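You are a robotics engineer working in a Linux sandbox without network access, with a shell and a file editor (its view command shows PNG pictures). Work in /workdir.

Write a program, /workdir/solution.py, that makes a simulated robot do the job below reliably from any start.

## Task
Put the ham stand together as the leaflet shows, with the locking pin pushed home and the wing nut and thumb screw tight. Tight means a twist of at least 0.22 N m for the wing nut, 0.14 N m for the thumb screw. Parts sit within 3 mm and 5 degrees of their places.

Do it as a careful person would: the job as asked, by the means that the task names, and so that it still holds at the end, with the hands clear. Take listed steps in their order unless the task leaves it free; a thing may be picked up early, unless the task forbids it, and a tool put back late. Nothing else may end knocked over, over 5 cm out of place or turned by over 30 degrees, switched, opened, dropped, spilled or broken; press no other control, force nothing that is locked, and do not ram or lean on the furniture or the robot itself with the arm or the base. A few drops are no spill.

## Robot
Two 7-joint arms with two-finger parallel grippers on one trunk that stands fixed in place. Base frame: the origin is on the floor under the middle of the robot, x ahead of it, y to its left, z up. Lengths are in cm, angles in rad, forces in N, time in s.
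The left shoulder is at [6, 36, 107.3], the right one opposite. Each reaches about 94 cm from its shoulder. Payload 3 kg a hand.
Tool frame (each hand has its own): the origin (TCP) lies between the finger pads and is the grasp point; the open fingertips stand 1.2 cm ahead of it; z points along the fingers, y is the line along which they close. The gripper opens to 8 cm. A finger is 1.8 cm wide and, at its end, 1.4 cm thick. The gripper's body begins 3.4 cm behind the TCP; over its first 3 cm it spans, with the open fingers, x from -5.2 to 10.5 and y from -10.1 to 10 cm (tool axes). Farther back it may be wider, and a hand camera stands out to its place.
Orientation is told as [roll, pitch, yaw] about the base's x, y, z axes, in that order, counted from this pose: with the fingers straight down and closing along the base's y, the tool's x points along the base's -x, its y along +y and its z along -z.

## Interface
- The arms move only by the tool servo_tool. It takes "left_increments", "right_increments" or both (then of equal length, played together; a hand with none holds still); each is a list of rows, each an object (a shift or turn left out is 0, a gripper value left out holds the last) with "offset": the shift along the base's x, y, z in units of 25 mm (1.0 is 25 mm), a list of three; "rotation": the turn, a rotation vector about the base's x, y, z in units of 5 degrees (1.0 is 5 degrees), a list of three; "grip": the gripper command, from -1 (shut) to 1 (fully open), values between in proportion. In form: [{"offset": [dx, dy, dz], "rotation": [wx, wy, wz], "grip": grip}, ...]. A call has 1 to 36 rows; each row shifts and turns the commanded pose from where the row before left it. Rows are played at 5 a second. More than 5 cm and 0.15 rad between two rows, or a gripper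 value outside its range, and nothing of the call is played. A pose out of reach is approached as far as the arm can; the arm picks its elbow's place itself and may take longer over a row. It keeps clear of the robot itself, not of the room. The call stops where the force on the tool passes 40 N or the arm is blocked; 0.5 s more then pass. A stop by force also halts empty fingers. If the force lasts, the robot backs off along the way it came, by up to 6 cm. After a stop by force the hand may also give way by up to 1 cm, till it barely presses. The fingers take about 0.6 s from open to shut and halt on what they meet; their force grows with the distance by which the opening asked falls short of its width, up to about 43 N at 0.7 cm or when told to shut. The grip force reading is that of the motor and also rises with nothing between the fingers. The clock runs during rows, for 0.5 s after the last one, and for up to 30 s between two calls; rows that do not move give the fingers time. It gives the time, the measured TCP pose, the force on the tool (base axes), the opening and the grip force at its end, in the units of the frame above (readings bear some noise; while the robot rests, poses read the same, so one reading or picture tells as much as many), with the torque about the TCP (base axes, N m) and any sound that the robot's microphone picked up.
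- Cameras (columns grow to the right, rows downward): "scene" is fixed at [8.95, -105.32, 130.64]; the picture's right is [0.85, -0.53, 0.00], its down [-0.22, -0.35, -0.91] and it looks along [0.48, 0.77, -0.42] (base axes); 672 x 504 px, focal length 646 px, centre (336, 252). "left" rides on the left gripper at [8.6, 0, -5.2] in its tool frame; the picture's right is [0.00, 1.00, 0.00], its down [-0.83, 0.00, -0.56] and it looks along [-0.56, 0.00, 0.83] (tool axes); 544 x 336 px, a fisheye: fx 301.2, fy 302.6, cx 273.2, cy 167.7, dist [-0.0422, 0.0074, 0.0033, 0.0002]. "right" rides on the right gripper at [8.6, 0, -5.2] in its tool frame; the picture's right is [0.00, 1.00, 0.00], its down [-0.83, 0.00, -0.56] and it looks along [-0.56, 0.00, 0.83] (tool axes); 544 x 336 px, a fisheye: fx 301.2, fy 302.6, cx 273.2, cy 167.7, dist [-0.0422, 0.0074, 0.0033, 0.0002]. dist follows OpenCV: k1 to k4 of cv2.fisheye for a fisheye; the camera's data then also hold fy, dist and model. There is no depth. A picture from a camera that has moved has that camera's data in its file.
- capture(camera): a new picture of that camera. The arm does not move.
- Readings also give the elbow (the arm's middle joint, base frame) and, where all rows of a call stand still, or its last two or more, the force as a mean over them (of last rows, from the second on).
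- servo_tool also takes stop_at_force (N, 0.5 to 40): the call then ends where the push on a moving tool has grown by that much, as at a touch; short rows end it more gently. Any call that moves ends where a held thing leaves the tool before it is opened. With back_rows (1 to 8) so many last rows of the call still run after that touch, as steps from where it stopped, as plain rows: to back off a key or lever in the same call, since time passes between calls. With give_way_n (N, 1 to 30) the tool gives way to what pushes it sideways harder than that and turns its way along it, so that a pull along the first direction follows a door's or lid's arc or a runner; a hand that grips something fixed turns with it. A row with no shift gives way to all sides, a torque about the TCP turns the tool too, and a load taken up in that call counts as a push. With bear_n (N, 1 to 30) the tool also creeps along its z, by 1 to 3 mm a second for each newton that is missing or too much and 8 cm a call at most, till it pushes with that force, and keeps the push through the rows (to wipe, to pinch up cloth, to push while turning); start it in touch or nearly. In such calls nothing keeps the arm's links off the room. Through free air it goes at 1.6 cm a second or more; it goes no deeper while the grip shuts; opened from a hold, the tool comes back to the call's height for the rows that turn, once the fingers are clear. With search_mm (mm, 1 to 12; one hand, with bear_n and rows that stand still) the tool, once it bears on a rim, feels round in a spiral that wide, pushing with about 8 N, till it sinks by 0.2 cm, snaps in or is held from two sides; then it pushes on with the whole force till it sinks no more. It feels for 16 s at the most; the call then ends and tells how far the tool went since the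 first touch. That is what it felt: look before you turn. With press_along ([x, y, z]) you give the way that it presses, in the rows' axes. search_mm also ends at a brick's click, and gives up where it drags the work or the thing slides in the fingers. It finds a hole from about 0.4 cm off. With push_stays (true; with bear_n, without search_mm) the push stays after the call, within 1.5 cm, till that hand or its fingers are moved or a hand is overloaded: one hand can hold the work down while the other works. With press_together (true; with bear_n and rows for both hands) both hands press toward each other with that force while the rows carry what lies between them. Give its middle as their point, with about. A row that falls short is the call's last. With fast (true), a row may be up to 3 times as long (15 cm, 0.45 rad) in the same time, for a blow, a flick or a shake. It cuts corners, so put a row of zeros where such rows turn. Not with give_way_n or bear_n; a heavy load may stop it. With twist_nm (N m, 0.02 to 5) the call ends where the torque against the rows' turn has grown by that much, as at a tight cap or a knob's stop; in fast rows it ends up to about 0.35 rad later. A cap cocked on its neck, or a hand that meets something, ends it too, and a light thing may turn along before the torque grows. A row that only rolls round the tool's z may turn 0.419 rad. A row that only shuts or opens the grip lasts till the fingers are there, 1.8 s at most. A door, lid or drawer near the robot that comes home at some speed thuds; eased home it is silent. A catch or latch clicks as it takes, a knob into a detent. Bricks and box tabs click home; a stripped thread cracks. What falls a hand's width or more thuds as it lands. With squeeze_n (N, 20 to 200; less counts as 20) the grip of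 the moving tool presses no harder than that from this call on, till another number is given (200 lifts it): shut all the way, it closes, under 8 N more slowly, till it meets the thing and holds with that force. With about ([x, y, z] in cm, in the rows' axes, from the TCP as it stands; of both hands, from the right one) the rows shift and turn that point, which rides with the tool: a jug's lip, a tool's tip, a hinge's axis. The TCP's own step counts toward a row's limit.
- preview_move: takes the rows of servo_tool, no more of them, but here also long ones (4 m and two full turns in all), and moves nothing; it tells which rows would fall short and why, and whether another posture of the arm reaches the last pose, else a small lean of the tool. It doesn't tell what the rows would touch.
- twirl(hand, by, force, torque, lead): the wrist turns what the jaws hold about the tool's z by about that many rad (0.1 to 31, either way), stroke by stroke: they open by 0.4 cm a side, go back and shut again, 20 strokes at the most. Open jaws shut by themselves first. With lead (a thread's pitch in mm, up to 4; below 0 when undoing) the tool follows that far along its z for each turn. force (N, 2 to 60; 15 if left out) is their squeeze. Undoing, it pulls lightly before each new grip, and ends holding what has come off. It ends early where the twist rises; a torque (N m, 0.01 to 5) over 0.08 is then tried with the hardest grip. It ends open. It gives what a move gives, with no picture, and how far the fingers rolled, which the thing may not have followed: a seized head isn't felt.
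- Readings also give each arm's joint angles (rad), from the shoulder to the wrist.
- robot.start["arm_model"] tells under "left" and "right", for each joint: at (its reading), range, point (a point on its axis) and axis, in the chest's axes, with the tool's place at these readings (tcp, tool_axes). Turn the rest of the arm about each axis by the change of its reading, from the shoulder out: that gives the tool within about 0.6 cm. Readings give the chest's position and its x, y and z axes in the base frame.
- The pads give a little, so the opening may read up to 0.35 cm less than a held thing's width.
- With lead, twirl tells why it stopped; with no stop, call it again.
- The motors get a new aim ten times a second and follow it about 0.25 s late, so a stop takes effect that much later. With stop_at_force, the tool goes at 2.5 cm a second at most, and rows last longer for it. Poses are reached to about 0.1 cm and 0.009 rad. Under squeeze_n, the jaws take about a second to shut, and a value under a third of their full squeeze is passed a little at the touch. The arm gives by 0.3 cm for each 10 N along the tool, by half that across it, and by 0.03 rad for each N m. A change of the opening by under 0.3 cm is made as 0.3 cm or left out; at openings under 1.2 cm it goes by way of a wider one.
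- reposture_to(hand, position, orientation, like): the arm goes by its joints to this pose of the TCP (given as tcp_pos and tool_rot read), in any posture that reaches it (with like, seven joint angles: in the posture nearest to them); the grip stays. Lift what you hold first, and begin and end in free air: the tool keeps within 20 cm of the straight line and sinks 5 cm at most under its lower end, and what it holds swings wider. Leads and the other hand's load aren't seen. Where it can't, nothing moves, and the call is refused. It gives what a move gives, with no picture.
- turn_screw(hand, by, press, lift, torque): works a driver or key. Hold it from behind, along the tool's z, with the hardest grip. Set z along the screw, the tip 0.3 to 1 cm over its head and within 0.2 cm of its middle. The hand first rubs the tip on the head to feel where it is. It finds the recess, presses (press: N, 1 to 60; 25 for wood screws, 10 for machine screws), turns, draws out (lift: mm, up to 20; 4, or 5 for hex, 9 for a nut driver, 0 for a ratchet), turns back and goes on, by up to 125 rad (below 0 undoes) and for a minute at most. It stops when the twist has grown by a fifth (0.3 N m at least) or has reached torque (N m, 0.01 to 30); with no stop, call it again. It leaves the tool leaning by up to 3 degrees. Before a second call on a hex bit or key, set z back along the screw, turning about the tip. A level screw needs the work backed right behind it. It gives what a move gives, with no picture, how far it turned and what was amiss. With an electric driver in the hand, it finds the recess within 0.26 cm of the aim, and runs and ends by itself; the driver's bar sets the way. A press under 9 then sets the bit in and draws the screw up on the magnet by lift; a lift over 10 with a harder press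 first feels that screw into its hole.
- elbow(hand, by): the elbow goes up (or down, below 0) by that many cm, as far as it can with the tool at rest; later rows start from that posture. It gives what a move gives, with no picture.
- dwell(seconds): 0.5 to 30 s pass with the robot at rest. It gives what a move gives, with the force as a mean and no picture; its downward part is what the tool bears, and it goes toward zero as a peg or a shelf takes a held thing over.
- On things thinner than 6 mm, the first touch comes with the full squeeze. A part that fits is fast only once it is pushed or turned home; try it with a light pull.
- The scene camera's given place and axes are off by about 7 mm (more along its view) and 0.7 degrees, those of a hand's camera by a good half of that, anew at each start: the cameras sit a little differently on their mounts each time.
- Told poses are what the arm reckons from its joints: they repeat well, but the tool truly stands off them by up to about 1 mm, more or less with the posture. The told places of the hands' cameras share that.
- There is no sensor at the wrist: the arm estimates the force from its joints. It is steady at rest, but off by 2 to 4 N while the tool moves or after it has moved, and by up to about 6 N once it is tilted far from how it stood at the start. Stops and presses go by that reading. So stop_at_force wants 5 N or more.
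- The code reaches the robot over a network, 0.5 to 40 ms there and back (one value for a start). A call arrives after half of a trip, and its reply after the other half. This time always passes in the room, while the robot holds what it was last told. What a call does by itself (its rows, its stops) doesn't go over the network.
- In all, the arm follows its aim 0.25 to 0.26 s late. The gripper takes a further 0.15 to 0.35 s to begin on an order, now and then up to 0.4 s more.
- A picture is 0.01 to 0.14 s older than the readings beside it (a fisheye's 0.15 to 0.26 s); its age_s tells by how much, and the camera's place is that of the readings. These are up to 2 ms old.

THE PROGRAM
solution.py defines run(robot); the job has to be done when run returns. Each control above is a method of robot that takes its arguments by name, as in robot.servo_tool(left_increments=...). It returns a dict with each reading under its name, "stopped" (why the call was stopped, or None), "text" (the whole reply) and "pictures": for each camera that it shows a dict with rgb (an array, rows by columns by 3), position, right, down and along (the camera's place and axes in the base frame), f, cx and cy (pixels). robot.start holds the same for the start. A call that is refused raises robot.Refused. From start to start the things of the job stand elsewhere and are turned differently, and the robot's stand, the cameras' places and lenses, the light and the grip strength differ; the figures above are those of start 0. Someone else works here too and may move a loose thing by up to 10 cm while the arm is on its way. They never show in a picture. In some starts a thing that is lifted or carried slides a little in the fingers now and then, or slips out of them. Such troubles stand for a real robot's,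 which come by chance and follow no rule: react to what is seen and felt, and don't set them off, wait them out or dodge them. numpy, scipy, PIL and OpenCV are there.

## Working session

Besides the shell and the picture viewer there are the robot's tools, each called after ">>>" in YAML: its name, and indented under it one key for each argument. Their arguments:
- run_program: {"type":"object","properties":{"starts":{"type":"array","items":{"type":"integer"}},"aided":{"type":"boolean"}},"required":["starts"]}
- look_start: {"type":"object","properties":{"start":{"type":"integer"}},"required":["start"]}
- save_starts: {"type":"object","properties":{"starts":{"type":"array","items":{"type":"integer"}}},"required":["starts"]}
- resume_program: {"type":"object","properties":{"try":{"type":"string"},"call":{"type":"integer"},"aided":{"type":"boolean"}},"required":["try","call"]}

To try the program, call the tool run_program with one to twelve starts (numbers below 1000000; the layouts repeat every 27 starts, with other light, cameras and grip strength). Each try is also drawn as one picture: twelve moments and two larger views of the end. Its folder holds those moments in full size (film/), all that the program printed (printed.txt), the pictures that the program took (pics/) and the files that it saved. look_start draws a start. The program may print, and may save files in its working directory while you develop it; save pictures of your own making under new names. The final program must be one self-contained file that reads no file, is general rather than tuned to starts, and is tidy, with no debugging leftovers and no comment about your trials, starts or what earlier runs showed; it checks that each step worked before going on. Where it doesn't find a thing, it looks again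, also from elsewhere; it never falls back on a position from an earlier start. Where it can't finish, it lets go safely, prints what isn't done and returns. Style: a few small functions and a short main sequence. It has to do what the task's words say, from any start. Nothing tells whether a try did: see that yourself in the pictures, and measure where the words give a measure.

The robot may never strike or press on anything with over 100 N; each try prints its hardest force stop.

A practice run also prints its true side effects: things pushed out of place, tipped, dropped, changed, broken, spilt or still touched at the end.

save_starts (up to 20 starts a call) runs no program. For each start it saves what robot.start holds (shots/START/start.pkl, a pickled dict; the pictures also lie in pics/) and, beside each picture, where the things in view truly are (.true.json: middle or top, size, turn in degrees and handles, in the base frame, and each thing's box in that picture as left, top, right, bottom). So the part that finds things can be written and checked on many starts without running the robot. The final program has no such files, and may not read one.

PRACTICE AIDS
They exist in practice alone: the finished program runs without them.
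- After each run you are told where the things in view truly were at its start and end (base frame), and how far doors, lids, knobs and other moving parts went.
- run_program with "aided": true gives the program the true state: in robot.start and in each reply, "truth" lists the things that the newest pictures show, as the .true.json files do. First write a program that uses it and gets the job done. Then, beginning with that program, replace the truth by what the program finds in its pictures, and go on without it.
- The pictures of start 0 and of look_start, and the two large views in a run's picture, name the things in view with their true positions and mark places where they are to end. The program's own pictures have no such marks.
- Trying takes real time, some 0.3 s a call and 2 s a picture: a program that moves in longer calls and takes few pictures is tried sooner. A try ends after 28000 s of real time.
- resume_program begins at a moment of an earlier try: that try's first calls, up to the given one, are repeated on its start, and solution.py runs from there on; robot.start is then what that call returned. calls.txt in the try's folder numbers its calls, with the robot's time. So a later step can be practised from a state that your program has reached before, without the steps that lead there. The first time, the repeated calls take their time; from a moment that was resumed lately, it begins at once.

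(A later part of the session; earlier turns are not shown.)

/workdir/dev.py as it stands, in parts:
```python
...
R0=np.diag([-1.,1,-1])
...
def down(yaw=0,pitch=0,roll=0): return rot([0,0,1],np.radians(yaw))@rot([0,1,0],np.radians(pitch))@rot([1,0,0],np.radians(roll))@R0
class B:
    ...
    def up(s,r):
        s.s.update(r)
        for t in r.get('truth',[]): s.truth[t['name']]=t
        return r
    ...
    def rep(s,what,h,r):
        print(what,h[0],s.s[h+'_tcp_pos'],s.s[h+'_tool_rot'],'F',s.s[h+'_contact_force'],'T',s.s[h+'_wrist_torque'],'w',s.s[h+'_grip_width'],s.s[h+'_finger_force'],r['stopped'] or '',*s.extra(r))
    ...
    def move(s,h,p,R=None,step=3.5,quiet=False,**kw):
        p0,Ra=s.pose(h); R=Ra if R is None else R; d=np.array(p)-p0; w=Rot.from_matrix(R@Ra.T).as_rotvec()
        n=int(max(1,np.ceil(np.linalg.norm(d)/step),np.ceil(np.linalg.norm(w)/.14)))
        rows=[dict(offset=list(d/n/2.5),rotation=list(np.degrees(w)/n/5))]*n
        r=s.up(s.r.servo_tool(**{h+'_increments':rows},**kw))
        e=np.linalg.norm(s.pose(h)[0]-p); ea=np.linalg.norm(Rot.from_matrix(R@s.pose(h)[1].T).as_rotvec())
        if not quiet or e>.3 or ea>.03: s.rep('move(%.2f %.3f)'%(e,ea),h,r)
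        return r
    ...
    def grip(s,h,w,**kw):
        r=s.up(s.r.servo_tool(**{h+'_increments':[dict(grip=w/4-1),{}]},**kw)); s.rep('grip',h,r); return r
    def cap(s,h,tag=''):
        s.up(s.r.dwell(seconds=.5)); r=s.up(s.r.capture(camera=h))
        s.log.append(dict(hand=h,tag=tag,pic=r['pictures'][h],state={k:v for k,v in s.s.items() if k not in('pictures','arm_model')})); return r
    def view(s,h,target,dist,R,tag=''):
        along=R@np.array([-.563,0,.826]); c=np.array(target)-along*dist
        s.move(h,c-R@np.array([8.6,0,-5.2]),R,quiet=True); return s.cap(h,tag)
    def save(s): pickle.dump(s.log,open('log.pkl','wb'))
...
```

View /tmp/a.png

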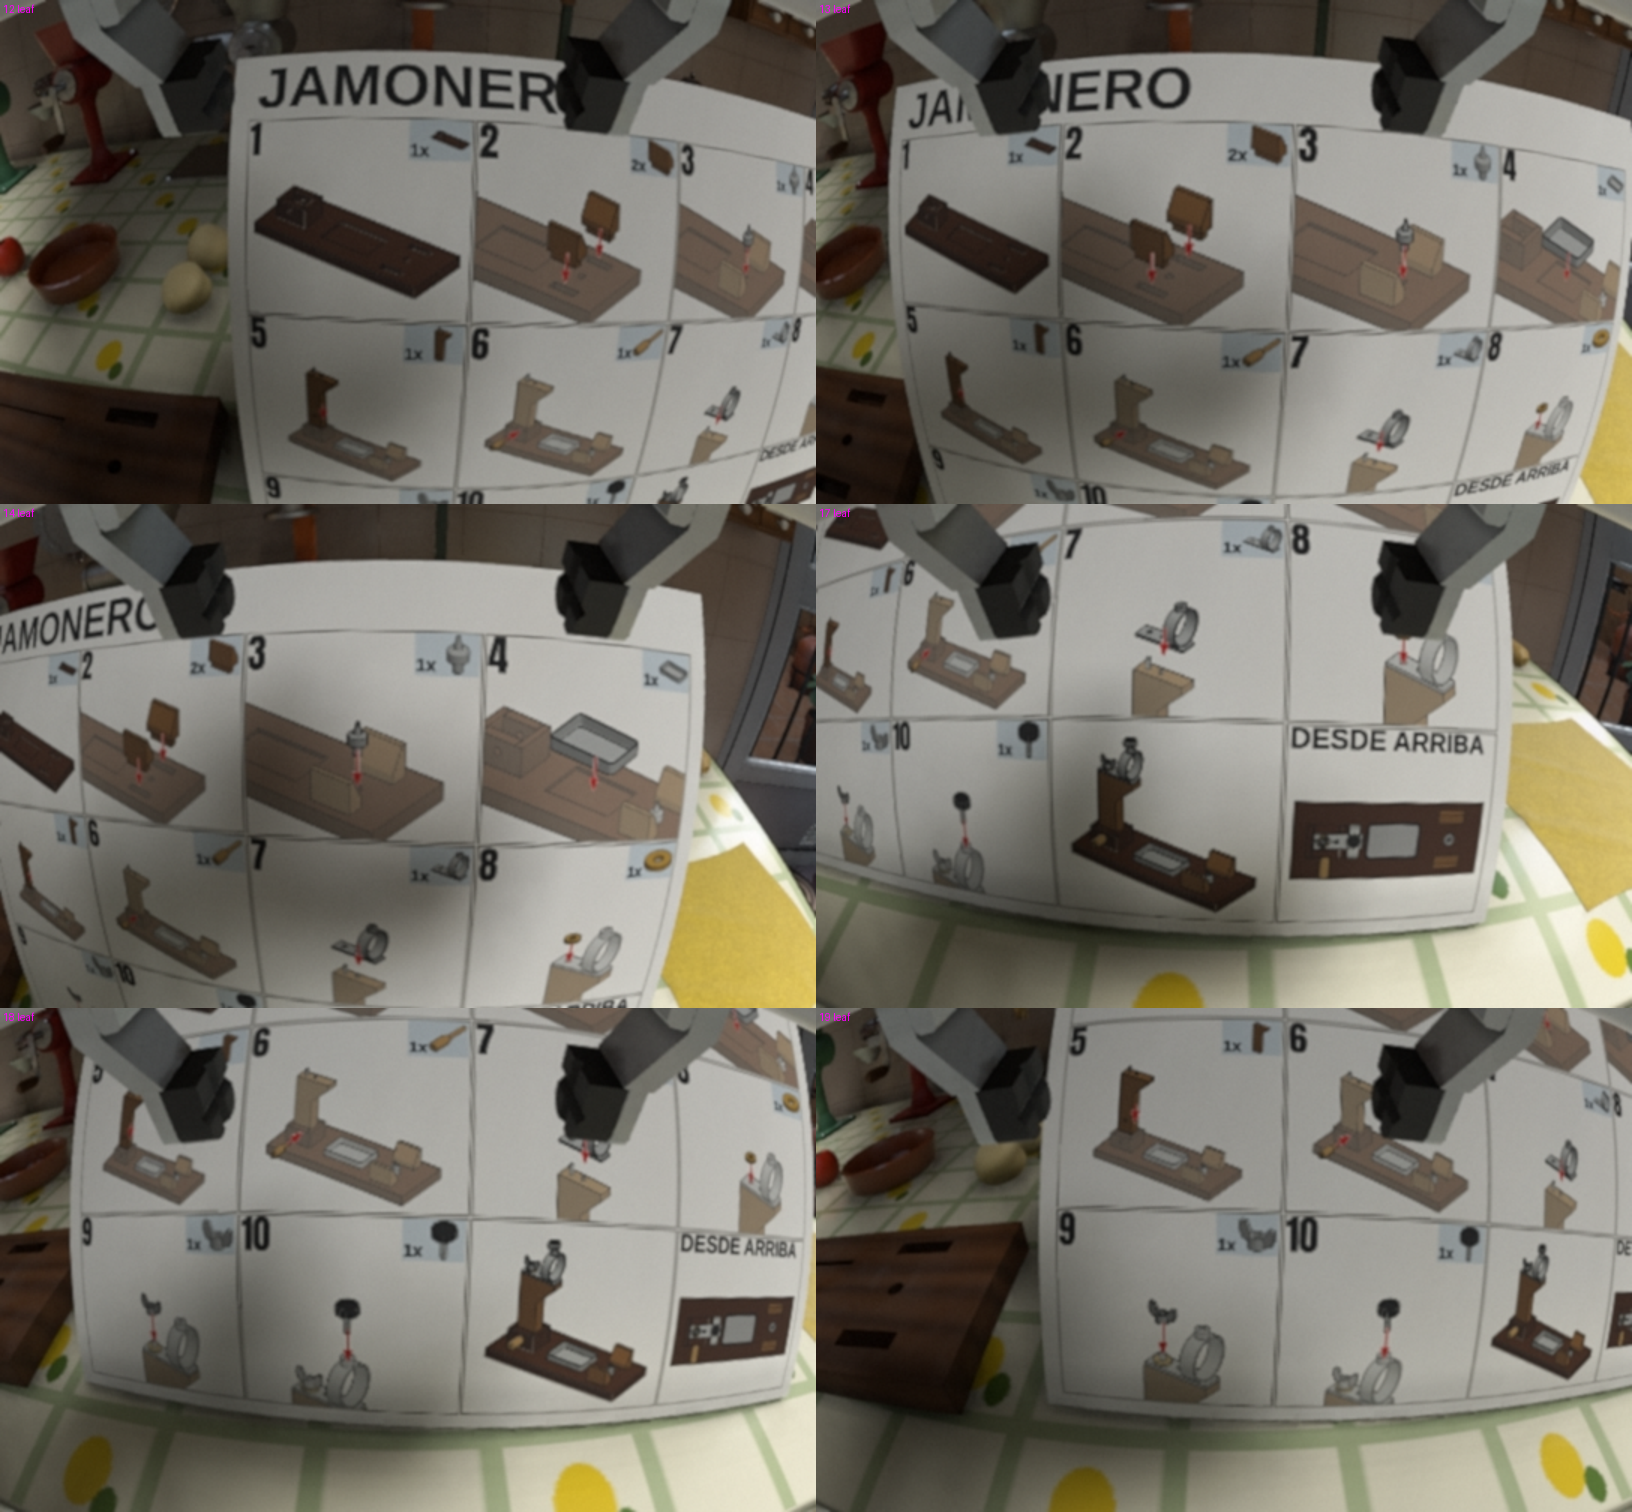

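View /tmp/b.png

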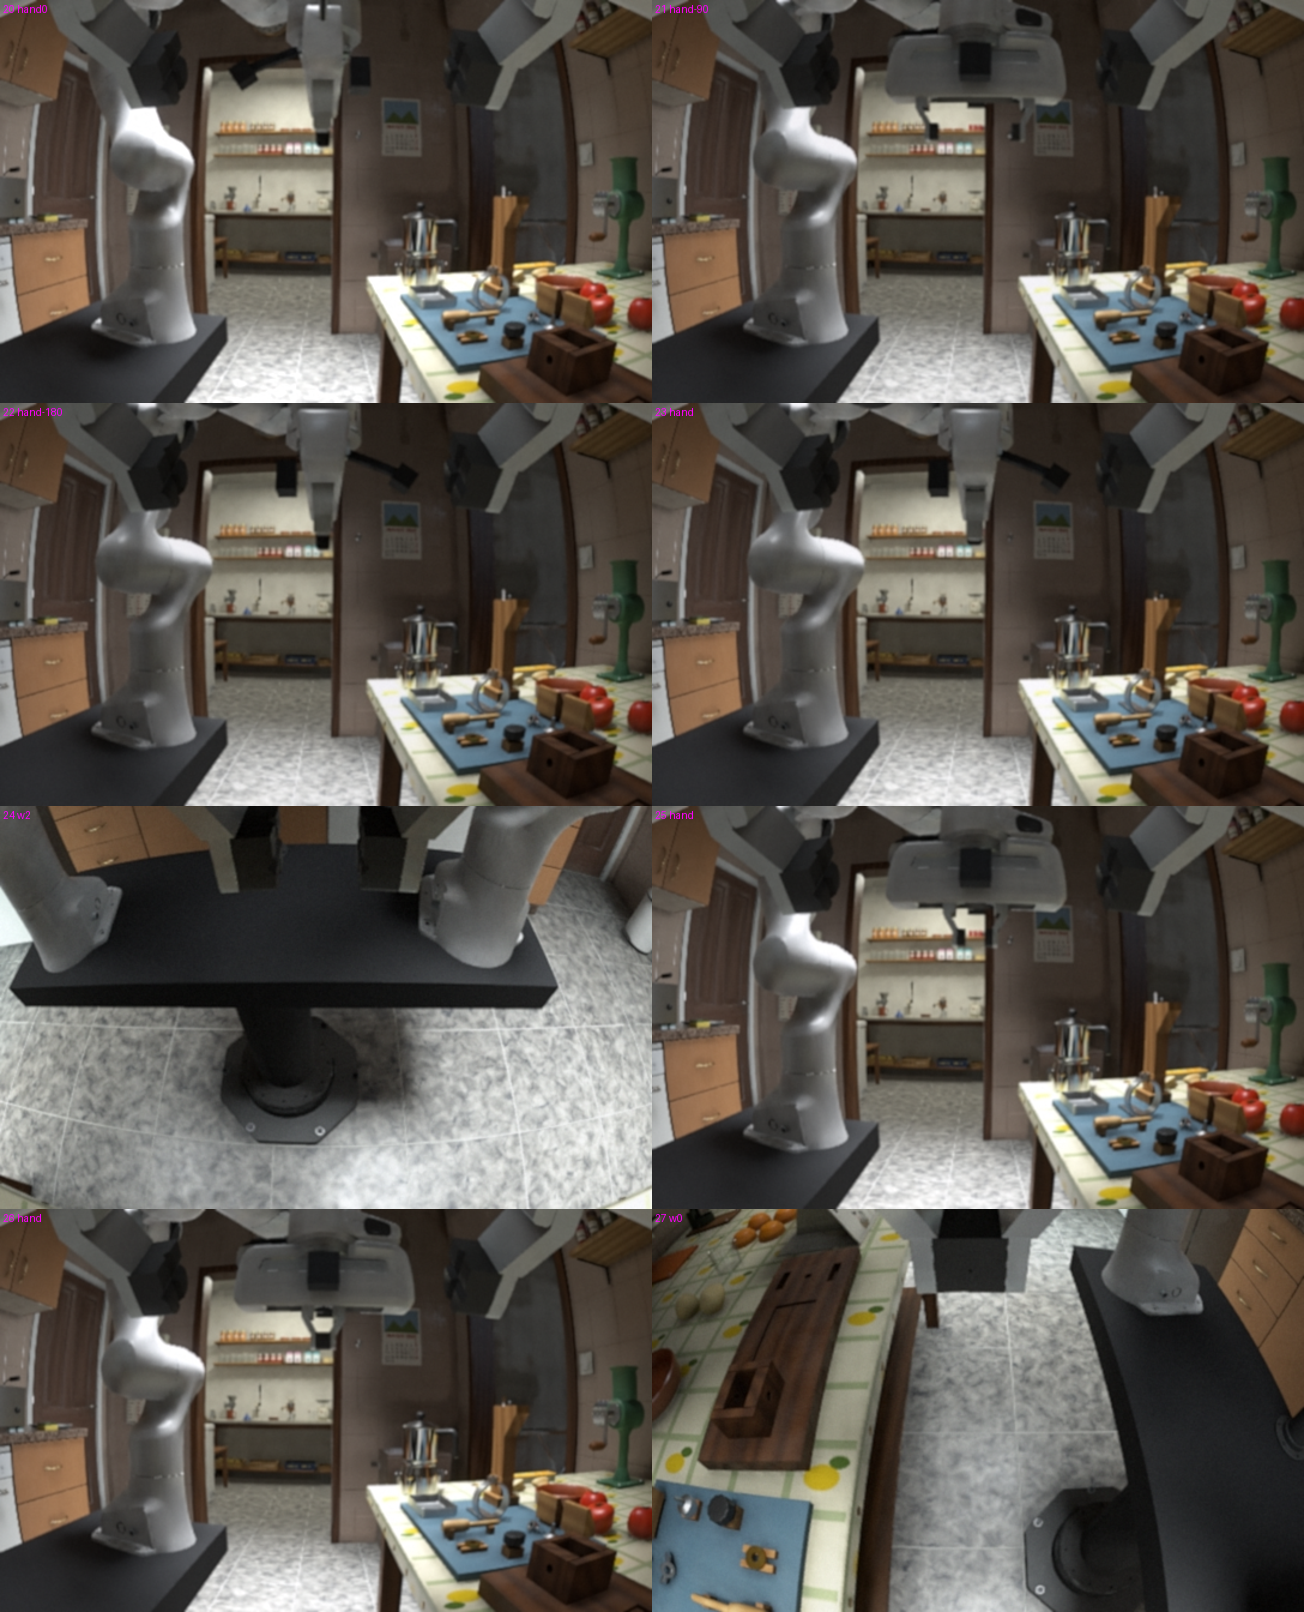

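```bash
cd /workdir; cat > cam.py <<'E'
from dev import *
import cv2
from scipy.optimize import least_squares
def mk(pic,off=np.zeros(6)):
    R=np.array([pic['right'],pic['down'],pic['along']]).T; R=Rot.from_matrix(R).as_matrix()
    return np.array(pic['position'])+R@off[:3], R@Rot.from_rotvec(off[3:]).as_matrix()
def proj(pic,P,off=np.zeros(6)):
    c,R=mk(pic,off); q=(np.asarray(P)-c)@R; r=np.hypot(q[...,0],q[...,1])+1e-12; t=np.arctan2(r,q[...,2]); k=pic['dist']
    d=t*(1+k[0]*t**2+k[1]*t**4+k[2]*t**6+k[3]*t**8)/r
    return np.stack([pic['f']*d*q[...,0]+pic['cx'],pic['fy']*d*q[...,1]+pic['cy']],-1)
def ray(pic,uv,off=np.zeros(6)):
    c,R=mk(pic,off); uv=np.asarray(uv,float); x=(uv[...,0]-pic['cx'])/pic['f']; y=(uv[...,1]-pic['cy'])/pic['fy']; d=np.hypot(x,y)+1e-12; t=d.copy(); k=pic['dist']
    for _ in range(8): t=d/(1+k[0]*t**2+k[1]*t**4+k[2]*t**6+k[3]*t**8)
    return c,np.stack([np.sin(t)*x/d,np.sin(t)*y/d,np.cos(t)],-1)@R.T
def onplane(pic,uv,p0,n,off=np.zeros(6)):
    c,d=ray(pic,uv,off); return c+d*(((np.array(p0)-c)@n)/(d@n))[...,None]
def ortho(pic,o,a,b,ra,rb,res,off=np.zeros(6)):
    A,Bv=np.meshgrid(np.arange(*ra,res),np.arange(*rb,res)); P=np.array(o)+A[...,None]*np.array(a)+Bv[...,None]*np.array(b)
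    uv=proj(pic,P,off).astype(np.float32); return cv2.remap(pic['rgb'],uv[...,0],uv[...,1],cv2.INTER_CUBIC)
def ba(pics,verbose=True):
    "camera offset from SIFT matches on ortho pictures of the table"
    sift=cv2.SIFT_create(contrastThreshold=.015); F=[]
    for p in pics:
        g=cv2.resize(cv2.cvtColor(p['rgb'],cv2.COLOR_RGB2GRAY),None,fx=2,fy=2,interpolation=cv2.INTER_CUBIC)
        k,d=sift.detectAndCompute(g,None); F.append(((np.array([q.pt for q in k])-.25)/2-.25,d))
    M=[]
    for i in range(len(pics)):
        for j in range(i):
            m=[a for a,b in cv2.BFMatcher().knnMatch(F[i][1],F[j][1],k=2) if a.distance<.8*b.distance]
            if m: M.append((i,j,F[i][0][[a.queryIdx for a in m]],F[j][0][[a.trainIdx for a in m]]))
    def res(o,M):
        out=[]
        for i,j,u,v in M:
            c1,d1=ray(pics[i],u,o); c2,d2=ray(pics[j],v,o); b=c2-c1
            n1=np.cross(b,d1); n2=np.cross(b,d2); out.append(300*(n1*d2).sum(1)/np.sqrt((n1**2).sum(1)+(n2**2).sum(1)))
        return out
    o=np.zeros(6)
    for th in (10,4,2,1.2):
        M2=[(i,j,u[abs(r)<th],v[abs(r)<th]) for (i,j,u,v),r in zip(M,res(o,M))]
        s=least_squares(lambda o:np.concatenate(res(o,M2)+[o[:3]/.4,o[3:]/.007]),o,loss='cauchy',f_scale=th/3); o=s.x
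    if verbose: print('n',len(s.fun),'med',np.median(abs(s.fun)).round(2),'off',o[:3].round(3),np.degrees(o[3:]).round(3),'sd',np.sqrt(np.diag(np.linalg.inv(s.jac.T@s.jac))).round(4)*.5)
    return o
E
python3 -c "
from cam import *
for s in range(8):
    d=pickle.load(open(f'shots/{s}/start.pkl','rb'))
    for h in ('left','right'):
        p=d['pictures'][h]; c,R=mk(p); T=Rot.from_euler('xyz',d[h+'_tool_rot']).as_matrix()@R0
        print(s,h,((c-d[h+'_tcp_pos'])@T).round(2),(T.T@R)[:,2].round(4),p['f'],p['fy'],p['cx'],p['cy'],p['dist'])
L=pickle.load(open('runs/005_start0/log.pkl','rb'))
for l in L[:12]:
    h=l['hand'];d=l['state'];p=l['pic'];c,R=mk(p); T=Rot.from_euler('xyz',d[h+'_tool_rot']).as_matrix()@R0
    print(h,((c-d[h+'_tcp_pos'])@T).round(2),(T.T@R)[:,2].round(4))
L0=pickle.load(open('runs/004_start0/log.pkl','rb'))
oL=ba([l['pic'] for l in L[:6]]); ba([r['pictures'][h] for h,r in L0[8:18]]); oR=ba([l['pic'] for l in L[6:20]]); ba([r['pictures'][h] for h,r in L0[18:]])
pickle.dump({'left':oL,'right':oR},open('off0.pkl','wb'))
"
```

```text
0 left [ 8.75 -0.06 -5.11] [-0.5626 -0.0016  0.8267] 301.2 302.6 273.2 167.7 [-0.0422  0.0074  0.0033  0.0002]
0 right [ 8.69  0.01 -5.25] [-0.563  -0.0016  0.8264] 301.2 302.6 273.2 167.7 [-0.0422  0.0074  0.0033  0.0002]
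1 left [ 8.62 -0.05 -5.14] [-5.622e-01 -5.000e-04  8.270e-01] 301.2 302.6 273.2 167.7 [-0.0422  0.0074  0.0033  0.0002]
1 right [ 8.7   0.   -5.23] [-5.620e-01 -3.000e-04  8.271e-01] 301.2 302.6 273.2 167.7 [-0.0422  0.0074  0.0033  0.0002]
2 left [ 8.73 -0.04 -5.12] [-0.5633  0.0013  0.8262] 301.2 302.6 273.2 167.7 [-0.0422  0.0074  0.0033  0.0002]
2 right [ 8.68 -0.03 -5.24] [-0.563   0.0015  0.8264] 301.2 302.6 273.2 167.7 [-0.0422  0.0074  0.0033  0.0002]
3 left [ 8.63  0.06 -5.16] [-5.621e-01 -5.000e-04  8.270e-01] 301.2 302.6 273.2 167.7 [-0.0422  0.0074  0.0033  0.0002]
3 right [ 8.64  0.03 -5.22] [-5.615e-01  6.000e-04  8.275e-01] 301.2 302.6 273.2 167.7 [-0.0422  0.0074  0.0033  0.0002]
4 left [ 8.56 -0.01 -5.12] [-0.5605 -0.0014  0.8282] 301.2 302.6 273.2 167.7 [-0.0422  0.0074  0.0033  0.0002]
4 right [ 8.61 -0.04 -5.25] [-0.5601 -0.0015  0.8284] 301.2 302.6 273.2 167.7 [-0.0422  0.0074  0.0033  0.0002]
5 left [ 8.57  0.03 -5.1 ] [-0.5619  0.0016  0.8272] 301.2 302.6 273.2 167.7 [-0.0422  0.0074  0.0033  0.0002]
5 right [ 8.59  0.01 -5.23] [-5.621e-01  7.000e-04  8.270e-01] 301.2 302.6 273.2 167.7 [-0.0422  0.0074  0.0033  0.0002]
6 left [ 8.59  0.   -5.12] [-0.5642 -0.0009  0.8257] 301.2 302.6 273.2 167.7 [-0.0422  0.0074  0.0033  0.0002]
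6 right [ 8.62 -0.03 -5.24] [-5.635e-01 -3.000e-04  8.261e-01] 301.2 302.6 273.2 167.7 [-0.0422  0.0074  0.0033  0.0002]
7 left [ 8.68 -0.02 -5.13] [-0.5627 -0.0012  0.8267] 301.2 302.6 273.2 167.7 [-0.0422  0.0074  0.0033  0.0002]
7 right [ 8.71  0.01 -5.22] [-0.5635 -0.0014  0.8261] 301.2 302.6 273.2 167.7 [-0.0422  0.0074  0.0033  0.0002]
left [ 8.69 -0.06 -5.15] [-5.631e-01 -3.000e-04  8.264e-01]
left [ 8.69 -0.03 -5.12] [-0.5629 -0.0014  0.8265]
left [ 8.61 -0.06 -5.12] [-0.5645 -0.0009  0.8254]
left [ 8.68  0.04 -5.08] [-0.5616 -0.002   0.8274]
left [ 8.55 -0.06 -5.15] [-0.5636  0.0015  0.826 ]
left [ 8.56  0.05 -5.17] [-0.5621  0.001   0.8271]
right [ 8.72  0.01 -5.21] [-0.563  -0.0012  0.8264]
right [ 8.7  -0.01 -5.24] [-0.5627 -0.0015  0.8267]
right [ 8.66  0.05 -5.23] [-0.5611 -0.0029  0.8277]
right [ 8.7  -0.04 -5.23] [-5.634e-01  1.000e-04  8.262e-01]
right [ 8.62 -0.04 -5.25] [-0.5628  0.0013  0.8266]
right [ 8.59 -0.02 -5.26] [-0.5616  0.0018  0.8274]
n 2511 med 0.13 off [-0.133  0.279  0.115] [ 0.446  0.175 -0.138] sd [8.8500e-03 1.7050e-02 4.1745e-01 1.5000e-04 1.5000e-04 7.5000e-04]
n 311 med 0.51 off [-0.008  0.081  1.071] [ 0.1   -0.021  0.01 ] sd [0.2005  0.0333  0.02105 0.00225 0.00145 0.00125]
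n 4392 med 0.18 off [-0.302  0.299  0.01 ] [-0.044  0.082 -0.159] sd [0.0058  0.01285 0.05165 0.0002  0.0001  0.00015]
n 772 med 0.42 off [-20.807   0.18   -0.066] [-0.856  0.355 -0.069] sd [2.54425e+00 5.00000e-02 6.82500e-02 1.20000e-03 9.00000e-04 1.15000e-03]
```

```bash
mkdir -p /workdir/src; cd /workdir; cat > src/a_geo.py <<'E'
"""Puts the ham stand together as its leaflet shows.  Lengths in cm; a pose is a 4 x 4 matrix."""
import itertools

import cv2
import numpy as np
from scipy.spatial import ConvexHull
from scipy.spatial.transform import Rotation

X, Y, Z = np.eye(3)


# ---------------------------------------------------------------- poses

def pose(at=(0, 0, 0), axes=None):
    out = np.eye(4)
    out[:3, 3] = at
    if axes is not None:
        out[:3, :3] = axes
    return out


def shift(x=0., y=0., z=0.):
    return pose((x, y, z))


def turn(axis, degrees):
    return pose(axes=Rotation.from_rotvec(unit(axis) * np.radians(degrees)).as_matrix())


def unit(v):
    return v / (np.linalg.norm(v, axis=-1, keepdims=True) + 1e-12)


def inv(p):
    return pose(-p[:3, 3] @ p[:3, :3], p[:3, :3].T)


def carry(p, points):
    return np.asarray(points) @ p[:3, :3].T + p[:3, 3]


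def nudge(p, step):
    """The pose shifted by step[:3] and turned about its own origin by the rotation vector step[3:]."""
    return pose(p[:3, 3] + step[:3], Rotation.from_rotvec(step[3:]).as_matrix() @ p[:3, :3])


def gap(a, b):
    """The step that nudges pose a into pose b."""
    return np.r_[b[:3, 3] - a[:3, 3], Rotation.from_matrix(b[:3, :3] @ a[:3, :3].T).as_rotvec()]


def apart(a, b):
    """Distance in cm and angle in degrees between two poses."""
    step = gap(a, b)
    return np.linalg.norm(step[:3]), np.degrees(np.linalg.norm(step[3:]))


def heading(p):
    return np.degrees(np.arctan2(p[1, 0], p[0, 0]))


# ---------------------------------------------------------------- shapes

def box(x0, x1, y0, y1, z0, z1):
    return np.array(list(itertools.product((x0, x1), (y0, y1), (z0, z1))), float)


def lathe(*profile, at=np.eye(4), n=24):
    """A round body about z from (radius, height) pairs."""
    a = (np.arange(n) + .5) * 2 * np.pi / n
    return carry(at, np.vstack([np.c_[r * np.cos(a), r * np.sin(a), np.full(n, h)] for r, h in profile]))


def prism(axis, lo, hi, *outline):
    """An outline in the other two axes, drawn out along one axis."""
    return np.array([np.insert(np.array(p, float), axis, w) for p in outline for w in (lo, hi)])


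class Convex:
    def __init__(self, points):
        self.hull = ConvexHull(points)
        self.planes = self.hull.equations[np.unique(self.hull.equations.round(4) + 0., axis=0, return_index=True)[1]]

    def depth(self, points):
        """How far points lie outside (above 0) or inside."""
        return (points @ self.planes[:, :3].T + self.planes[:, 3]).max(-1)

    def span(self, points, rays):
        """Where rays enter and leave."""
        out = points @ self.planes[:, :3].T + self.planes[:, 3]
        rate = rays @ self.planes[:, :3].T + 1e-9
        t = -out / rate
        return np.where(rate < 0, t, 0).max(1).clip(0), np.where(rate > 0, t, 1e9).min(1)

    def edges(self, step):
        """Rows of place, direction, the normals of both faces and the length that the row stands for."""
        hull = self.hull
        for face, (corners, others) in enumerate(zip(hull.simplices, hull.neighbors)):
            for k, other in enumerate(others):
                m, n = hull.equations[[face, other], :3]
                if face < other and m @ n < .9995:
                    a, b = hull.points[np.delete(corners, k)]
                    count = max(1, round(np.linalg.norm(b - a) / step))
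                    for t in (np.arange(count) + .5) / count:
                        yield np.r_[a + t * (b - a), unit(b - a), m, n, np.linalg.norm(b - a) / count]


class Shape:
    """Convex bodies less convex hollows, with the edges that a camera can see of them."""

    def __init__(self, bodies, hollows=(), step=.3):
        self.bodies, self.hollows = [Convex(b) for b in bodies], [Convex(h) for h in hollows]
        self.corners = np.vstack(bodies)
        self.middle = (self.corners.min(0) + self.corners.max(0)) / 2
        self.radius = np.linalg.norm(self.corners - self.middle, axis=1).max()
        rows = np.array([row for c in self.bodies + self.hollows for row in c.edges(step)])
        at, way, m = rows[:, :3], rows[:, 3:6], rows[:, 6:9]
        ring = [at + .015 * (np.cos(a) * m + np.sin(a) * np.cross(way, m)) for a in np.arange(.05, 6.3, np.pi / 18)]
        filled = np.mean([self.depth(p) < 0 for p in ring], 0)
        sharp = abs(filled - .5) > .07
        keep = (filled > .02) & (filled < .98) & (sharp | ((m * rows[:, 9:12]).sum(1) > .85))
        self.rows, self.sharp = rows[keep], sharp[keep]

    def depth(self, points):
        depth = np.min([b.depth(points) for b in self.bodies], 0)
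        return np.max([depth] + [-h.depth(points) for h in self.hollows], 0)

    def hides(self, points, eye):
        rays = unit(eye - points)
        start = points + .04 * rays
        hollows = [h.span(start, rays) for h in self.hollows]
        hidden = np.zeros(len(points), bool)
        for body in self.bodies:
            enter, leave = body.span(start, rays)
            for lo, hi in hollows * 2:
                enter = np.where((lo <= enter + .01) & (hi > enter), hi, enter)
            hidden |= (leave > enter + .02) & (enter < np.linalg.norm(eye - points, axis=1))
        return hidden

    def outline(self, eye):
        """The edge rows seen from a place in the shape's own frame."""
        toward = eye - self.rows[:, :3]
        rim = ((toward * self.rows[:, 6:9]).sum(1) > 0) != ((toward * self.rows[:, 9:12]).sum(1) > 0)
        rows = self.rows[self.sharp | rim]
        return rows[~self.hides(rows[:, :3], eye)]

E
cat > devv.py <<'E'
import sys,pickle,numpy as np,cv2
from PIL import Image,ImageDraw
from scipy.optimize import least_squares
exec(open('/workdir/src/a_geo.py').read())
DOWN=turn(Y,180)
MOUNT=pose((8.63,0,-5.18),np.array([[0,1,0],[-.8268,0,-.5625],[-.5625,0,.8268]]).T)
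MOUNT[:3,:3]=Rotation.from_matrix(MOUNT[:3,:3]).as_matrix()
def toolpose(d,h): return pose(d[h+'_tcp_pos'],Rotation.from_euler('xyz',d[h+'_tool_rot']).as_matrix()@DOWN[:3,:3])
class V:
    off={'left':np.zeros(6),'right':np.zeros(6)}
    def __init__(s,l):
        s.h=l['hand']; s.pic=l['pic']; s.tool=toolpose(l['state'],s.h); s.state=l['state']; s.rgb=s.pic['rgb']; s.tag=l.get('tag')
        s.img=cv2.GaussianBlur(np.sqrt(s.rgb.astype(np.float32)+4),(0,0),.7)
    @property
    def cam(s): return s.tool@nudge(MOUNT,V.off[s.h])
    def proj(s,P):
        q=carry(inv(s.cam),P); r=np.hypot(q[...,0],q[...,1])+1e-12; t=np.arctan2(r,q[...,2]); k=s.pic['dist']; pic=s.pic
        d=t*(1+k[0]*t**2+k[1]*t**4+k[2]*t**6+k[3]*t**8)/r
        return np.stack([pic['f']*d*q[...,0]+pic['cx'],pic['fy']*d*q[...,1]+pic['cy']],-1)
    def ray(s,uv):
        pic=s.pic; uv=np.asarray(uv,float); x=(uv[...,0]-pic['cx'])/pic['f']; y=(uv[...,1]-pic['cy'])/pic['fy']; d=np.hypot(x,y)+1e-12; t=d.copy(); k=pic['dist']
        for _ in range(8): t=d/(1+k[0]*t**2+k[1]*t**4+k[2]*t**6+k[3]*t**8)
        return s.cam[:3,3],np.stack([np.sin(t)*x/d,np.sin(t)*y/d,np.cos(t)],-1)@s.cam[:3,:3].T
    def ortho(s,T,ra,rb,res=.02,gamma=1,grid=1):
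        "picture of plane z=0 of frame T with grid"
        A,Bv=np.meshgrid(np.arange(*ra,res),np.arange(rb[1],rb[0],-res)); uv=s.proj(carry(T,np.stack([A,Bv,0*A],-1))).astype(np.float32)
        a=cv2.remap(s.rgb,uv[...,0],uv[...,1],cv2.INTER_CUBIC); im=Image.fromarray((255*(a/255.)**gamma).astype(np.uint8)); d=ImageDraw.Draw(im)
        for x in np.arange(np.ceil(ra[0]/grid)*grid,ra[1],grid):
            d.text(((x-ra[0])/res+2,0),'%g'%x,fill=(255,0,255))
            for y in np.arange(np.ceil(rb[0]/grid)*grid,rb[1],grid):
                u,v=(x-ra[0])/res,(rb[1]-y)/res; d.line([u-3,v,u+3,v],fill=(0,255,0)); d.line([u,v-3,u,v+3],fill=(0,255,0)); d.text((0,v),'%g'%y,fill=(255,0,255))
        return im
    def overlay(s,items,k=4,pad=12,size=None,gamma=.7,dots=True):
        uv=[s.proj(carry(T,sh.outline(carry(inv(T),s.cam[:3,3]))[:,:3])) for sh,T in items]; uv=np.vstack(uv)
        ok=(uv>=0).all(1)&(uv<(544,336)).all(1); uv=uv[ok]
        if not len(uv): return Image.new('RGB',(10,10))
        lo=np.maximum(uv.min(0)-pad,0).astype(int); hi=np.minimum(uv.max(0)+pad,(544,336)).astype(int)
        if size: k=size/max(hi-lo)
        a=(255*(s.rgb[lo[1]:hi[1],lo[0]:hi[0]]/255.)**gamma).astype(np.uint8)
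        im=Image.fromarray(a).resize((int((hi[0]-lo[0])*k),int((hi[1]-lo[1])*k)),Image.BICUBIC); d=ImageDraw.Draw(im)
        if dots:
            for u,v in (uv-lo+.5)*k: d.ellipse([u-1,v-1,u+1,v+1],fill=(0,255,0))
        return im
    def match(s,sh,T,reach):
        rows=sh.outline(carry(inv(T),s.cam[:3,3])); P=carry(T,rows[:,:3]); uv=s.proj(P); t=unit(s.proj(P+.01*rows[:,3:6]@T[:3,:3].T)-uv); n=t[:,::-1]*(1,-1)
        ok=(uv>4).all(1)&(uv<(540,332)).all(1); rows,uv,n,t=rows[ok],uv[ok],n[ok],t[ok]
        if not len(uv): return rows,uv,n,np.zeros(0)
        o=np.arange(-reach-1,reach+1.01,.5); prof=0
        for a in (-1,0,1):
            q=(uv[:,None]+o[None,:,None]*n[:,None]+a*t[:,None]).astype(np.float32); prof=prof+cv2.remap(s.img,q[...,0],q[...,1],cv2.INTER_CUBIC)/3
        g=np.linalg.norm(prof[:,2:]-prof[:,:-2],axis=2); c=g[:,1:-1]; oo=o[2:-2]
        sc=np.where((c>=g[:,:-2])&(c>g[:,2:]),np.sqrt(c)*np.exp(-(oo/reach)**2),0); j=sc.argmax(1); i=np.arange(len(j))
        a,b,cc=g[i,j],g[i,j+1],g[i,j+2]; d=oo[j]+.25*(a-cc)/np.minimum(a-2*b+cc,-1e-6); w=np.where(sc[i,j]>0,b/(b+.4),0)*(b>.12)
        return rows,uv+d[:,None].clip(-reach-1,reach+1)*n,n,w
def load(path): return [V(l) for l in pickle.load(open(path,'rb'))]
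def tile(ims,f='/tmp/a.png',width=1600):
    x=y=h=0; pos=[]
    for im in ims:
        if x+im.width>width: x=0;y+=h+2;h=0
        pos.append((x,y)); x+=im.width+2; h=max(h,im.height)
    W=Image.new('RGB',(width,y+h))
    for im,p in zip(ims,pos): W.paste(im,p)
    W.save(f)
def gfit(build,x0,sd,reaches=(6,4,3,2,1.5,1.5),verbose=True,names=None):
    """build(x)-> list of (view,shape,pose); may set V.off. Dimensions are followed through nearest edge rows."""
    x=np.array(x0,float); sd=np.array(sd,float); x0=x.copy()
    for reach in reaches:
        items=build(x); M=[v.match(sh,T,reach) for v,sh,T in items]
        def res(items2):
            out=[]
            for (v,sh,T),(_,sh0,_),(rows,uv,n,w) in zip(items2,items,M):
                P=rows[:,:3]
                if sh is not sh0 and len(P):
                    from scipy.spatial import cKDTree
                    key=lambda r:np.c_[r[:,:3],.3*(r[:,6:9]+r[:,9:12])]
                    q=sh.rows[cKDTree(key(sh.rows)).query(key(rows))[1]]; d=q[:,:3]-P; d-=q[:,3:6]*(d*q[:,3:6]).sum(1)[:,None]; d[np.linalg.norm(d,axis=1)>.02]=0; P=P+d
                out.append(((v.proj(carry(T,P))-uv)*n).sum(1))
            return np.concatenate(out)
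        r=res(items); w=np.concatenate([m[3] for m in M]); J=[]
        for k in range(len(x)):
            y=x.copy(); y[k]+=1e-3; J.append((res(build(y))-r)/1e-3)
        J=np.array(J).T; dx=np.zeros(len(x))
        for _ in range(8):
            e=r+J@dx; W=w/(1+(e/(reach/4))**2)**2; H=J.T@(J*W[:,None])+np.diag(1/sd**2)
            dx=np.linalg.solve(H,-J.T@(W*r)-(x-x0)/sd**2)
        x=x+dx
    build(x)
    if verbose:
        print('n',len(r),'inl',(abs(e[w>0])<.7).mean().round(2),'med',np.median(abs(e[w>0])).round(2))
        if names: print(' '.join('%s=%.3f(%.3f)'%z for z in zip(names,x,np.sqrt(np.diag(np.linalg.inv(H))))))
    return x
E
cat > t1.py <<'E'
from devv import *
Vs=load('runs/005_start0/log.pkl')
from functools import lru_cache
@lru_cache(None)
def base(h): return Shape([box(-20,20,-7.5,7.5,0,h)],step=.5)
board=Shape([box(-17.5,17.5,-12.5,12.5,0,1.4)],step=.5)
def build(x):
    V.off['left']=x[:6]; V.off['right']=x[6:12]
    Tb=shift(x[12],x[13],x[14])@turn(Z,x[15]); Tp=shift(x[16],x[17],x[14])@turn(Z,x[18])
    return [(v,s,T) for v in Vs[:12] for s,T in ((base(x[19]),Tb),(board,Tp))]
x=gfit(build,[0]*12+[63.9,-13.6,80,-86,66.5,27,-90,2.8],([.3]*3+[.007]*3)*2+[1,1,1,3,1,1,3,.5],names='lx ly lz a b c rx ry rz a b c bx by z yaw px py yaw h'.split(),reaches=(8,6,4,3,2,1.5,1.5))
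pickle.dump(V.off,open('off0.pkl','wb'))
Tb=shift(x[12],x[13],x[14])@turn(Z,x[15]); Tp=shift(x[16],x[17],x[14])@turn(Z,x[18])
tile([Vs[7].ortho(Tb@shift(z=x[19]),(-21,21),(-8,8),.027,.5),Vs[7].ortho(Tb@shift(z=7),(-21,-8),(-5,5),.027,.5),Vs[10].ortho(Tb@shift(z=7),(-21,-8),(-5,5),.027,.5),Vs[6].ortho(Tb@shift(y=-3)@turn(X,90),(-21,-8),(0,10),.027,.5)])
E
python3 t1.py
```

```text
n 4491 inl 0.8 med 0.24
lx=-0.652(0.034) ly=-0.147(0.038) lz=0.588(0.037) a=-0.002(0.001) b=0.007(0.001) c=-0.003(0.001) rx=-0.203(0.033) ry=-0.240(0.036) rz=-0.180(0.034) a=0.002(0.001) b=-0.002(0.001) c=-0.002(0.001) bx=63.915(0.007) by=-13.770(0.015) z=80.211(0.025) yaw=-86.346(0.035) px=66.522(0.009) py=26.940(0.010) yaw=-90.099(0.041) h=2.563(0.020)
```

View /tmp/a.png

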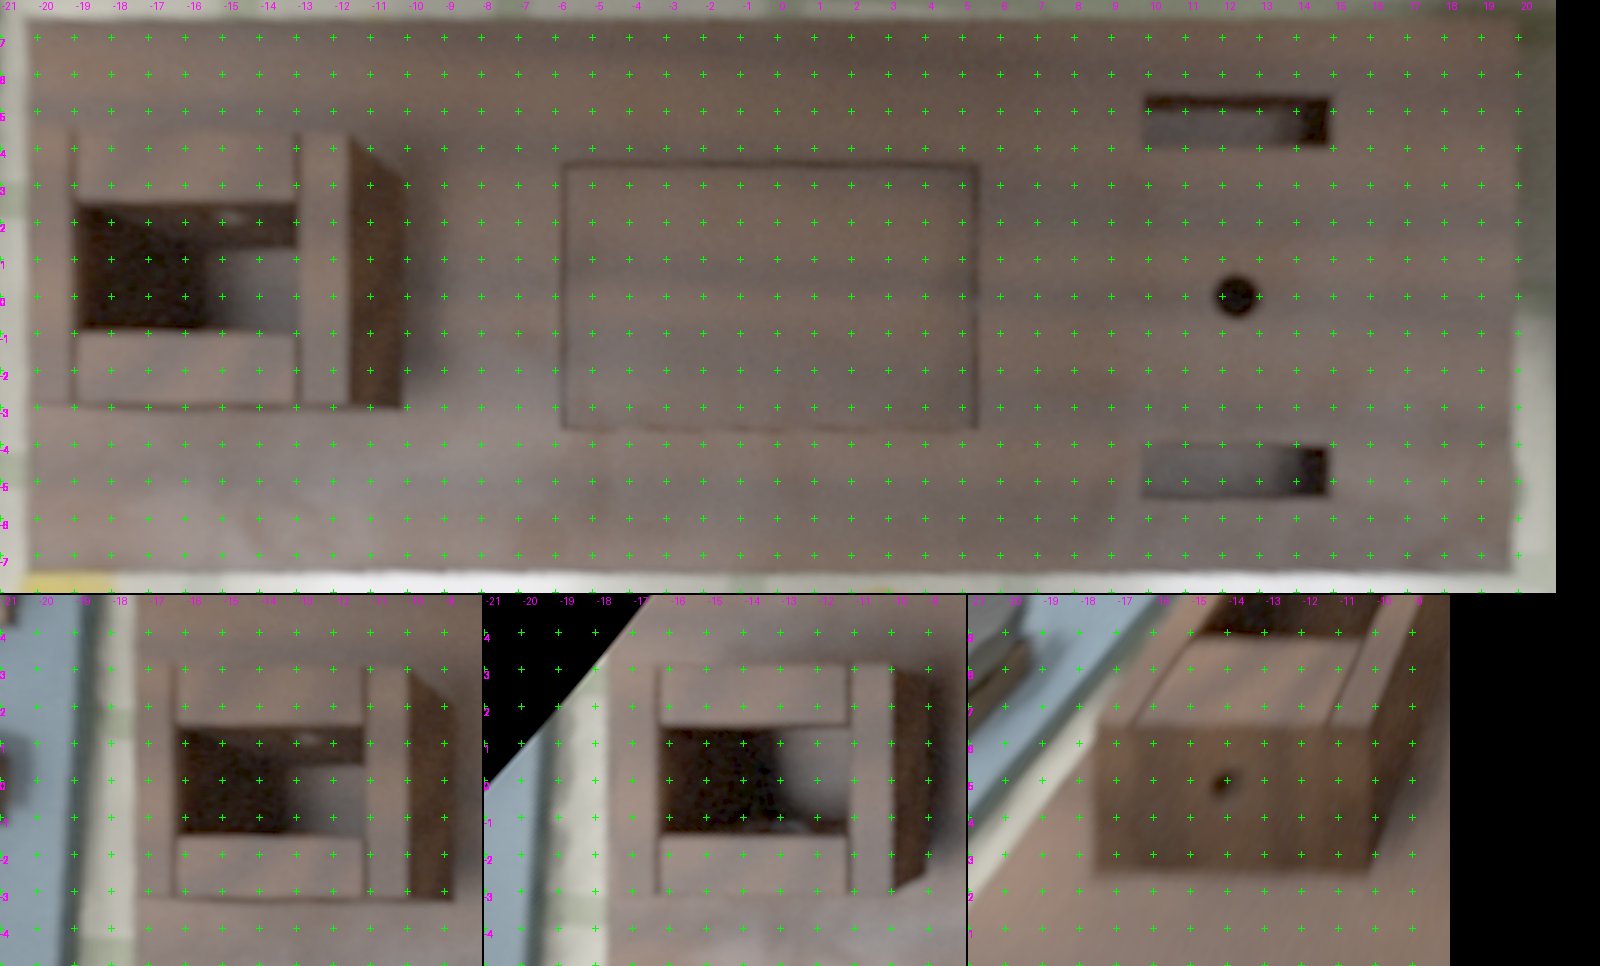

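```bash
cd /workdir; cat > solution.py <<'E'
import sys; sys.path.insert(0,'/workdir')
from dev import *
def run(robot):
    b=B(robot)
    try: go(b)
    finally: b.save()
L,R='left','right'
def show(b,name,p,yaw,op,hi=97,off=0,dist=13,yaws=(0,-45,-90),back=True,sq=30):
    p=np.array(p,float); up=np.r_[p[:2],hi]
    b.move(L,up,down(yaw),quiet=True); b.grip(L,op); b.move(L,p+[0,0,3],down(yaw),quiet=True); b.cap(L,name+' pre'); b.move(L,p,down(yaw),step=1,stop_at_force=8)
    b.grip(L,0,squeeze_n=sq); b.move(L,p+[0,0,3],down(yaw),step=1,quiet=True); b.move(L,up,down(yaw),quiet=True); b.cap(L,name+' held')
    b.move(L,[46,10,max(hi,105)],down(yaw),quiet=True)
    for y in yaws:
        b.move(L,[42,-13+dist,102+off],down(y),quiet=True); b.cap(R,name)
    b.move(L,[46,10,max(hi,105)],down(yaw),quiet=True)
    if back:
        b.move(L,up,down(yaw),quiet=True); b.move(L,p+[0,0,3],down(yaw),quiet=True); b.move(L,p+[0,0,.05],down(yaw),step=1,stop_at_force=8); b.grip(L,op); b.move(L,up,down(yaw),quiet=True)
def go(b):
    b.move(L,[50,30,112],down())
    for t,yaw,p in (([64.7,-26,82.6],0,20),([64.7,-26,82.6],-60,10),([64,-14,82.6],0,20),([64,-14,82.6],-90,20),([63,0,86],0,20),([63,0,86],60,0),([63,0,86],-60,0),([61,0,85],0,-15)):
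        b.view(R,t,17,down(yaw,p),'base')
    b.move(R,[45,-5,108],down(0))
    b.move(R,[42,-13,108],down(90,-56))
    # right camera at (42,-13,102) looking along +y, hand above it
    b.view(R,[42,0,102],13,down(90,-56),'empty')
    show(b,'block',[76.4,14.5,84.5],0,8,off=2,dist=19)
    show(b,'spike',[69.5,12.5,83.6],0,4.5,dist=14,yaws=(0,-90))
    show(b,'screw',[63,12.5,84.4],0,5,dist=14,yaws=(0,-90))
    show(b,'washer',[58.5,16.2,83.0],0,4.5,dist=14,yaws=(0,-90))
    show(b,'pin',[58,22,83.3],0,4.5,dist=17,yaws=(0,-45,-180))
    b.move(L,[55,30,110],down(-90))
    show(b,'upright',[75,38,100.2],-90,6,hi=112,off=11,dist=24,back=False,sq=60,yaws=(-90,-135,-180))
    b.move(R,[42,-40,110],down(0))
    a=np.radians(-86.3); c=np.array([63.9,-13.65])+(-13.8+1.45)*np.array([np.cos(a),np.sin(a)])
    b.move(L,[*c,108],down(-86.3)); b.move(L,[*c,106.6],down(-86.3)); b.cap(L,'over socket')
    b.move(L,[*c,100],down(-86.3),step=1,stop_at_force=10)
    r=b.up(b.r.servo_tool(left_increments=[{}]*10,bear_n=10,search_mm=5)); b.rep('search',L,r)
    b.cap(L,'socket'); print(b.truth['upright arm'])
E
```

```text
(no output)
```

>>> run_program:
  starts: [0]
  aided: true

```text
start 0: the program ran to its end; ended at 251 s after 188 calls; force stops 6, the hardest at 53 N; side effects: ham parts tipped; ham parts on the floor; ham arm on the floor; ham pin on the floor; ham cheek1 on the floor; ham spike on the floor; picture: runs/006_start0/film.png
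truly, at the start (base frame, cm): ham stand base middle [63.9, -13.6, 83.5], turned -86.0 degrees; upright arm middle [75.0, 37.1, 92.4], turned -90.0 degrees; locking pin middle [60.6, 22.0, 83.2], turned -90.0 degrees; cradle block middle [76.4, 22.5, 83.6], turned -90.0 degrees; cradle block middle [76.4, 14.5, 83.6], turned -90.0 degrees; steel spike middle [69.5, 12.5, 82.9], turned -90.0 degrees; drip dish middle [58.7, 37.5, 82.4], turned -90.0 degrees; hoof collar middle [67.0, 31.5, 85.3], turned -90.0 degrees; brass washer middle [58.5, 16.2, 82.4], turned -90.0 degrees; wing nut middle [71.7, 20.2, 82.1], turned 88.0 degrees; thumb screw middle [63.0, 12.5, 82.5], turned -90.0 degrees; ham stand parts board middle [66.5, 27.0, 81.7], turned -90.0 degrees; coffee pot middle [64.0, 58.0, 90.0], turned -40.0 degrees
truly, at the end (base frame, cm): ham stand base middle [63.9, -13.7, 83.5], turned -86.0 degrees; upright arm middle [25.5, 15.3, 1.5], turned -150.0 degrees; cradle block middle [75.6, 21.0, 81.1], turned -93.0 degrees; cradle block middle [-20.4, 34.4, 1.1], turned -62.0 degrees; drip dish middle [-11.1, 35.7, 1.0], turned 27.0 degrees; hoof collar middle [73.1, 26.3, 83.9], turned 20.0 degrees; brass washer middle [20.0, -8.0, 4.8], turned 27.0 degrees; wing nut middle [75.2, 16.3, 80.8], turned -116.0 degrees; small clay dish middle [90.0, -5.0, 81.8], turned 180.0 degrees; ripe tomato middle [84.7, 18.0, 82.4], turned -150.0 degrees; ripe tomato middle [90.2, 11.1, 82.5], turned 180.0 degrees; ball of churro dough middle [85.8, -24.7, 82.2], turned 180.0 degrees; leaflet middle [67.8, -60.2, 93.3], turned -93.0 degrees; ripe tomato middle [90.1, 25.2, 82.5], turned -120.0 degrees; ball of churro dough middle [93.0, -24.7, 82.3], turned -180.0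 degrees
nd): the held thing left the tool; the commanded pose is now the measured one heard: thud, thud, thud, thud stops so far: 5, the hardest at 53 N stopped in row 5 (left hand): the held thing left the tool; the commanded pose is now the measured one
move(0.30 0.299) l [42.21, 4.21, 102.06] [0.011, -0.01, -2.843] F [0.7, 2.8, -1.2] T [-0.39, 0.0, -0.03] w 0.0 7.7 stopped in row 17 (right hand): the force on the tool passed its limit at 40 N (the readings are from after the stop); the commanded pose is now the measured one stops so far: 6, the hardest at 53 N stopped in row 17 (right hand): the force on the tool passed its limit at 40 N (the readings are from after the stop); the commanded pose is now the measured one
move(0.06 0.006) l [58.0, 22.06, 83.35] [0.0, -0.004, 0.004] F [-0.7, -1.6, -0.5] T [0.19, -0.14, -0.06] w 0.0 8.3  stops so far: 6, the hardest at 53 N
grip l [58.0, 22.03, 83.35] [0.0, -0.004, 0.004] F [-1.1, -1.3, -0.7] T [0.16, -0.18, -0.07] w 4.52 0.0  stops so far: 6, the hardest at 53 N
move(0.15 0.007) l [55.02, 29.91, 110.12] [0.005, -0.004, -1.574] F [-0.1, -0.6, -1.0] T [0.09, -0.02, -0.09] w 4.52 0.0  stops so far: 6, the hardest at 53 N
grip l [74.96, 38.03, 111.91] [0.0, 0.0, -1.57] F [0.0, 0.0, -1.3] T [0.01, -0.14, -0.04] w 6.02 0.1  stops so far: 6, the hardest at 53 N
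move(0.02 0.001) l [75.0, 38.02, 100.21] [0.0, 0.0, -1.57] F [-0.1, 0.6, -0.9] T [0.0, -0.13, 0.03] w 6.02 0.1  stops so far: 6, the hardest at 53 N
grip l [75.0, 38.03, 100.21] [0.0, 0.0, -1.57] F [0.4, 0.6, -0.8] T [0.0, -0.09, 0.03] w 0.0 33.4  stops so far: 6, the hardest at 53 N
move(0.07 0.006) r [41.95, -39.99, 110.05] [-0.004, -0.003, -0.003] F [0.4, 1.1, -0.8] T [-0.14, 0.08, 0.14] w 8.0 0.1  stops so far: 6, the hardest at 53 N
move(0.06 0.006) l [63.09, -1.37, 107.97] [-0.005, -0.002, -1.503] F [0.2, 1.7, -0.2] T [-0.21, 0.12, -0.12] w 0.0 33.2  stops so far: 6, the hardest at 53 N
move(0.07 0.010) l [63.04, -1.31, 106.63] [0.009, 0.0, -1.503] F [1.1, 0.9, -1.2] T [0.05, 0.1, -0.08] w 0.0 33.1  stops so far: 6, the hardest at 53 N
move(0.08 0.008) l [63.1, -1.33, 99.92] [0.002, 0.005, -1.512] F [-0.4, 0.5, -1.6] T [-0.1, -0.21, 0.02] w 0.0 32.9  stops so far: 6, the hardest at 53 N
search l [63.05, -1.36, 91.98] [0.002, 0.003, -1.512] F [0.1, -0.3, -0.4] T [0.03, -0.2, -0.09] w 0.0 34.0  stops so far: 6, the hardest at 53 N
{'name': 'upright arm', 'centre': [25.5, 15.3, 1.5], 'size': [9.7, 3.0, 22.1], 'yaw': -150.0, 'tilt': 90, 'foot_top_z': [0.0, 3.0]}
```

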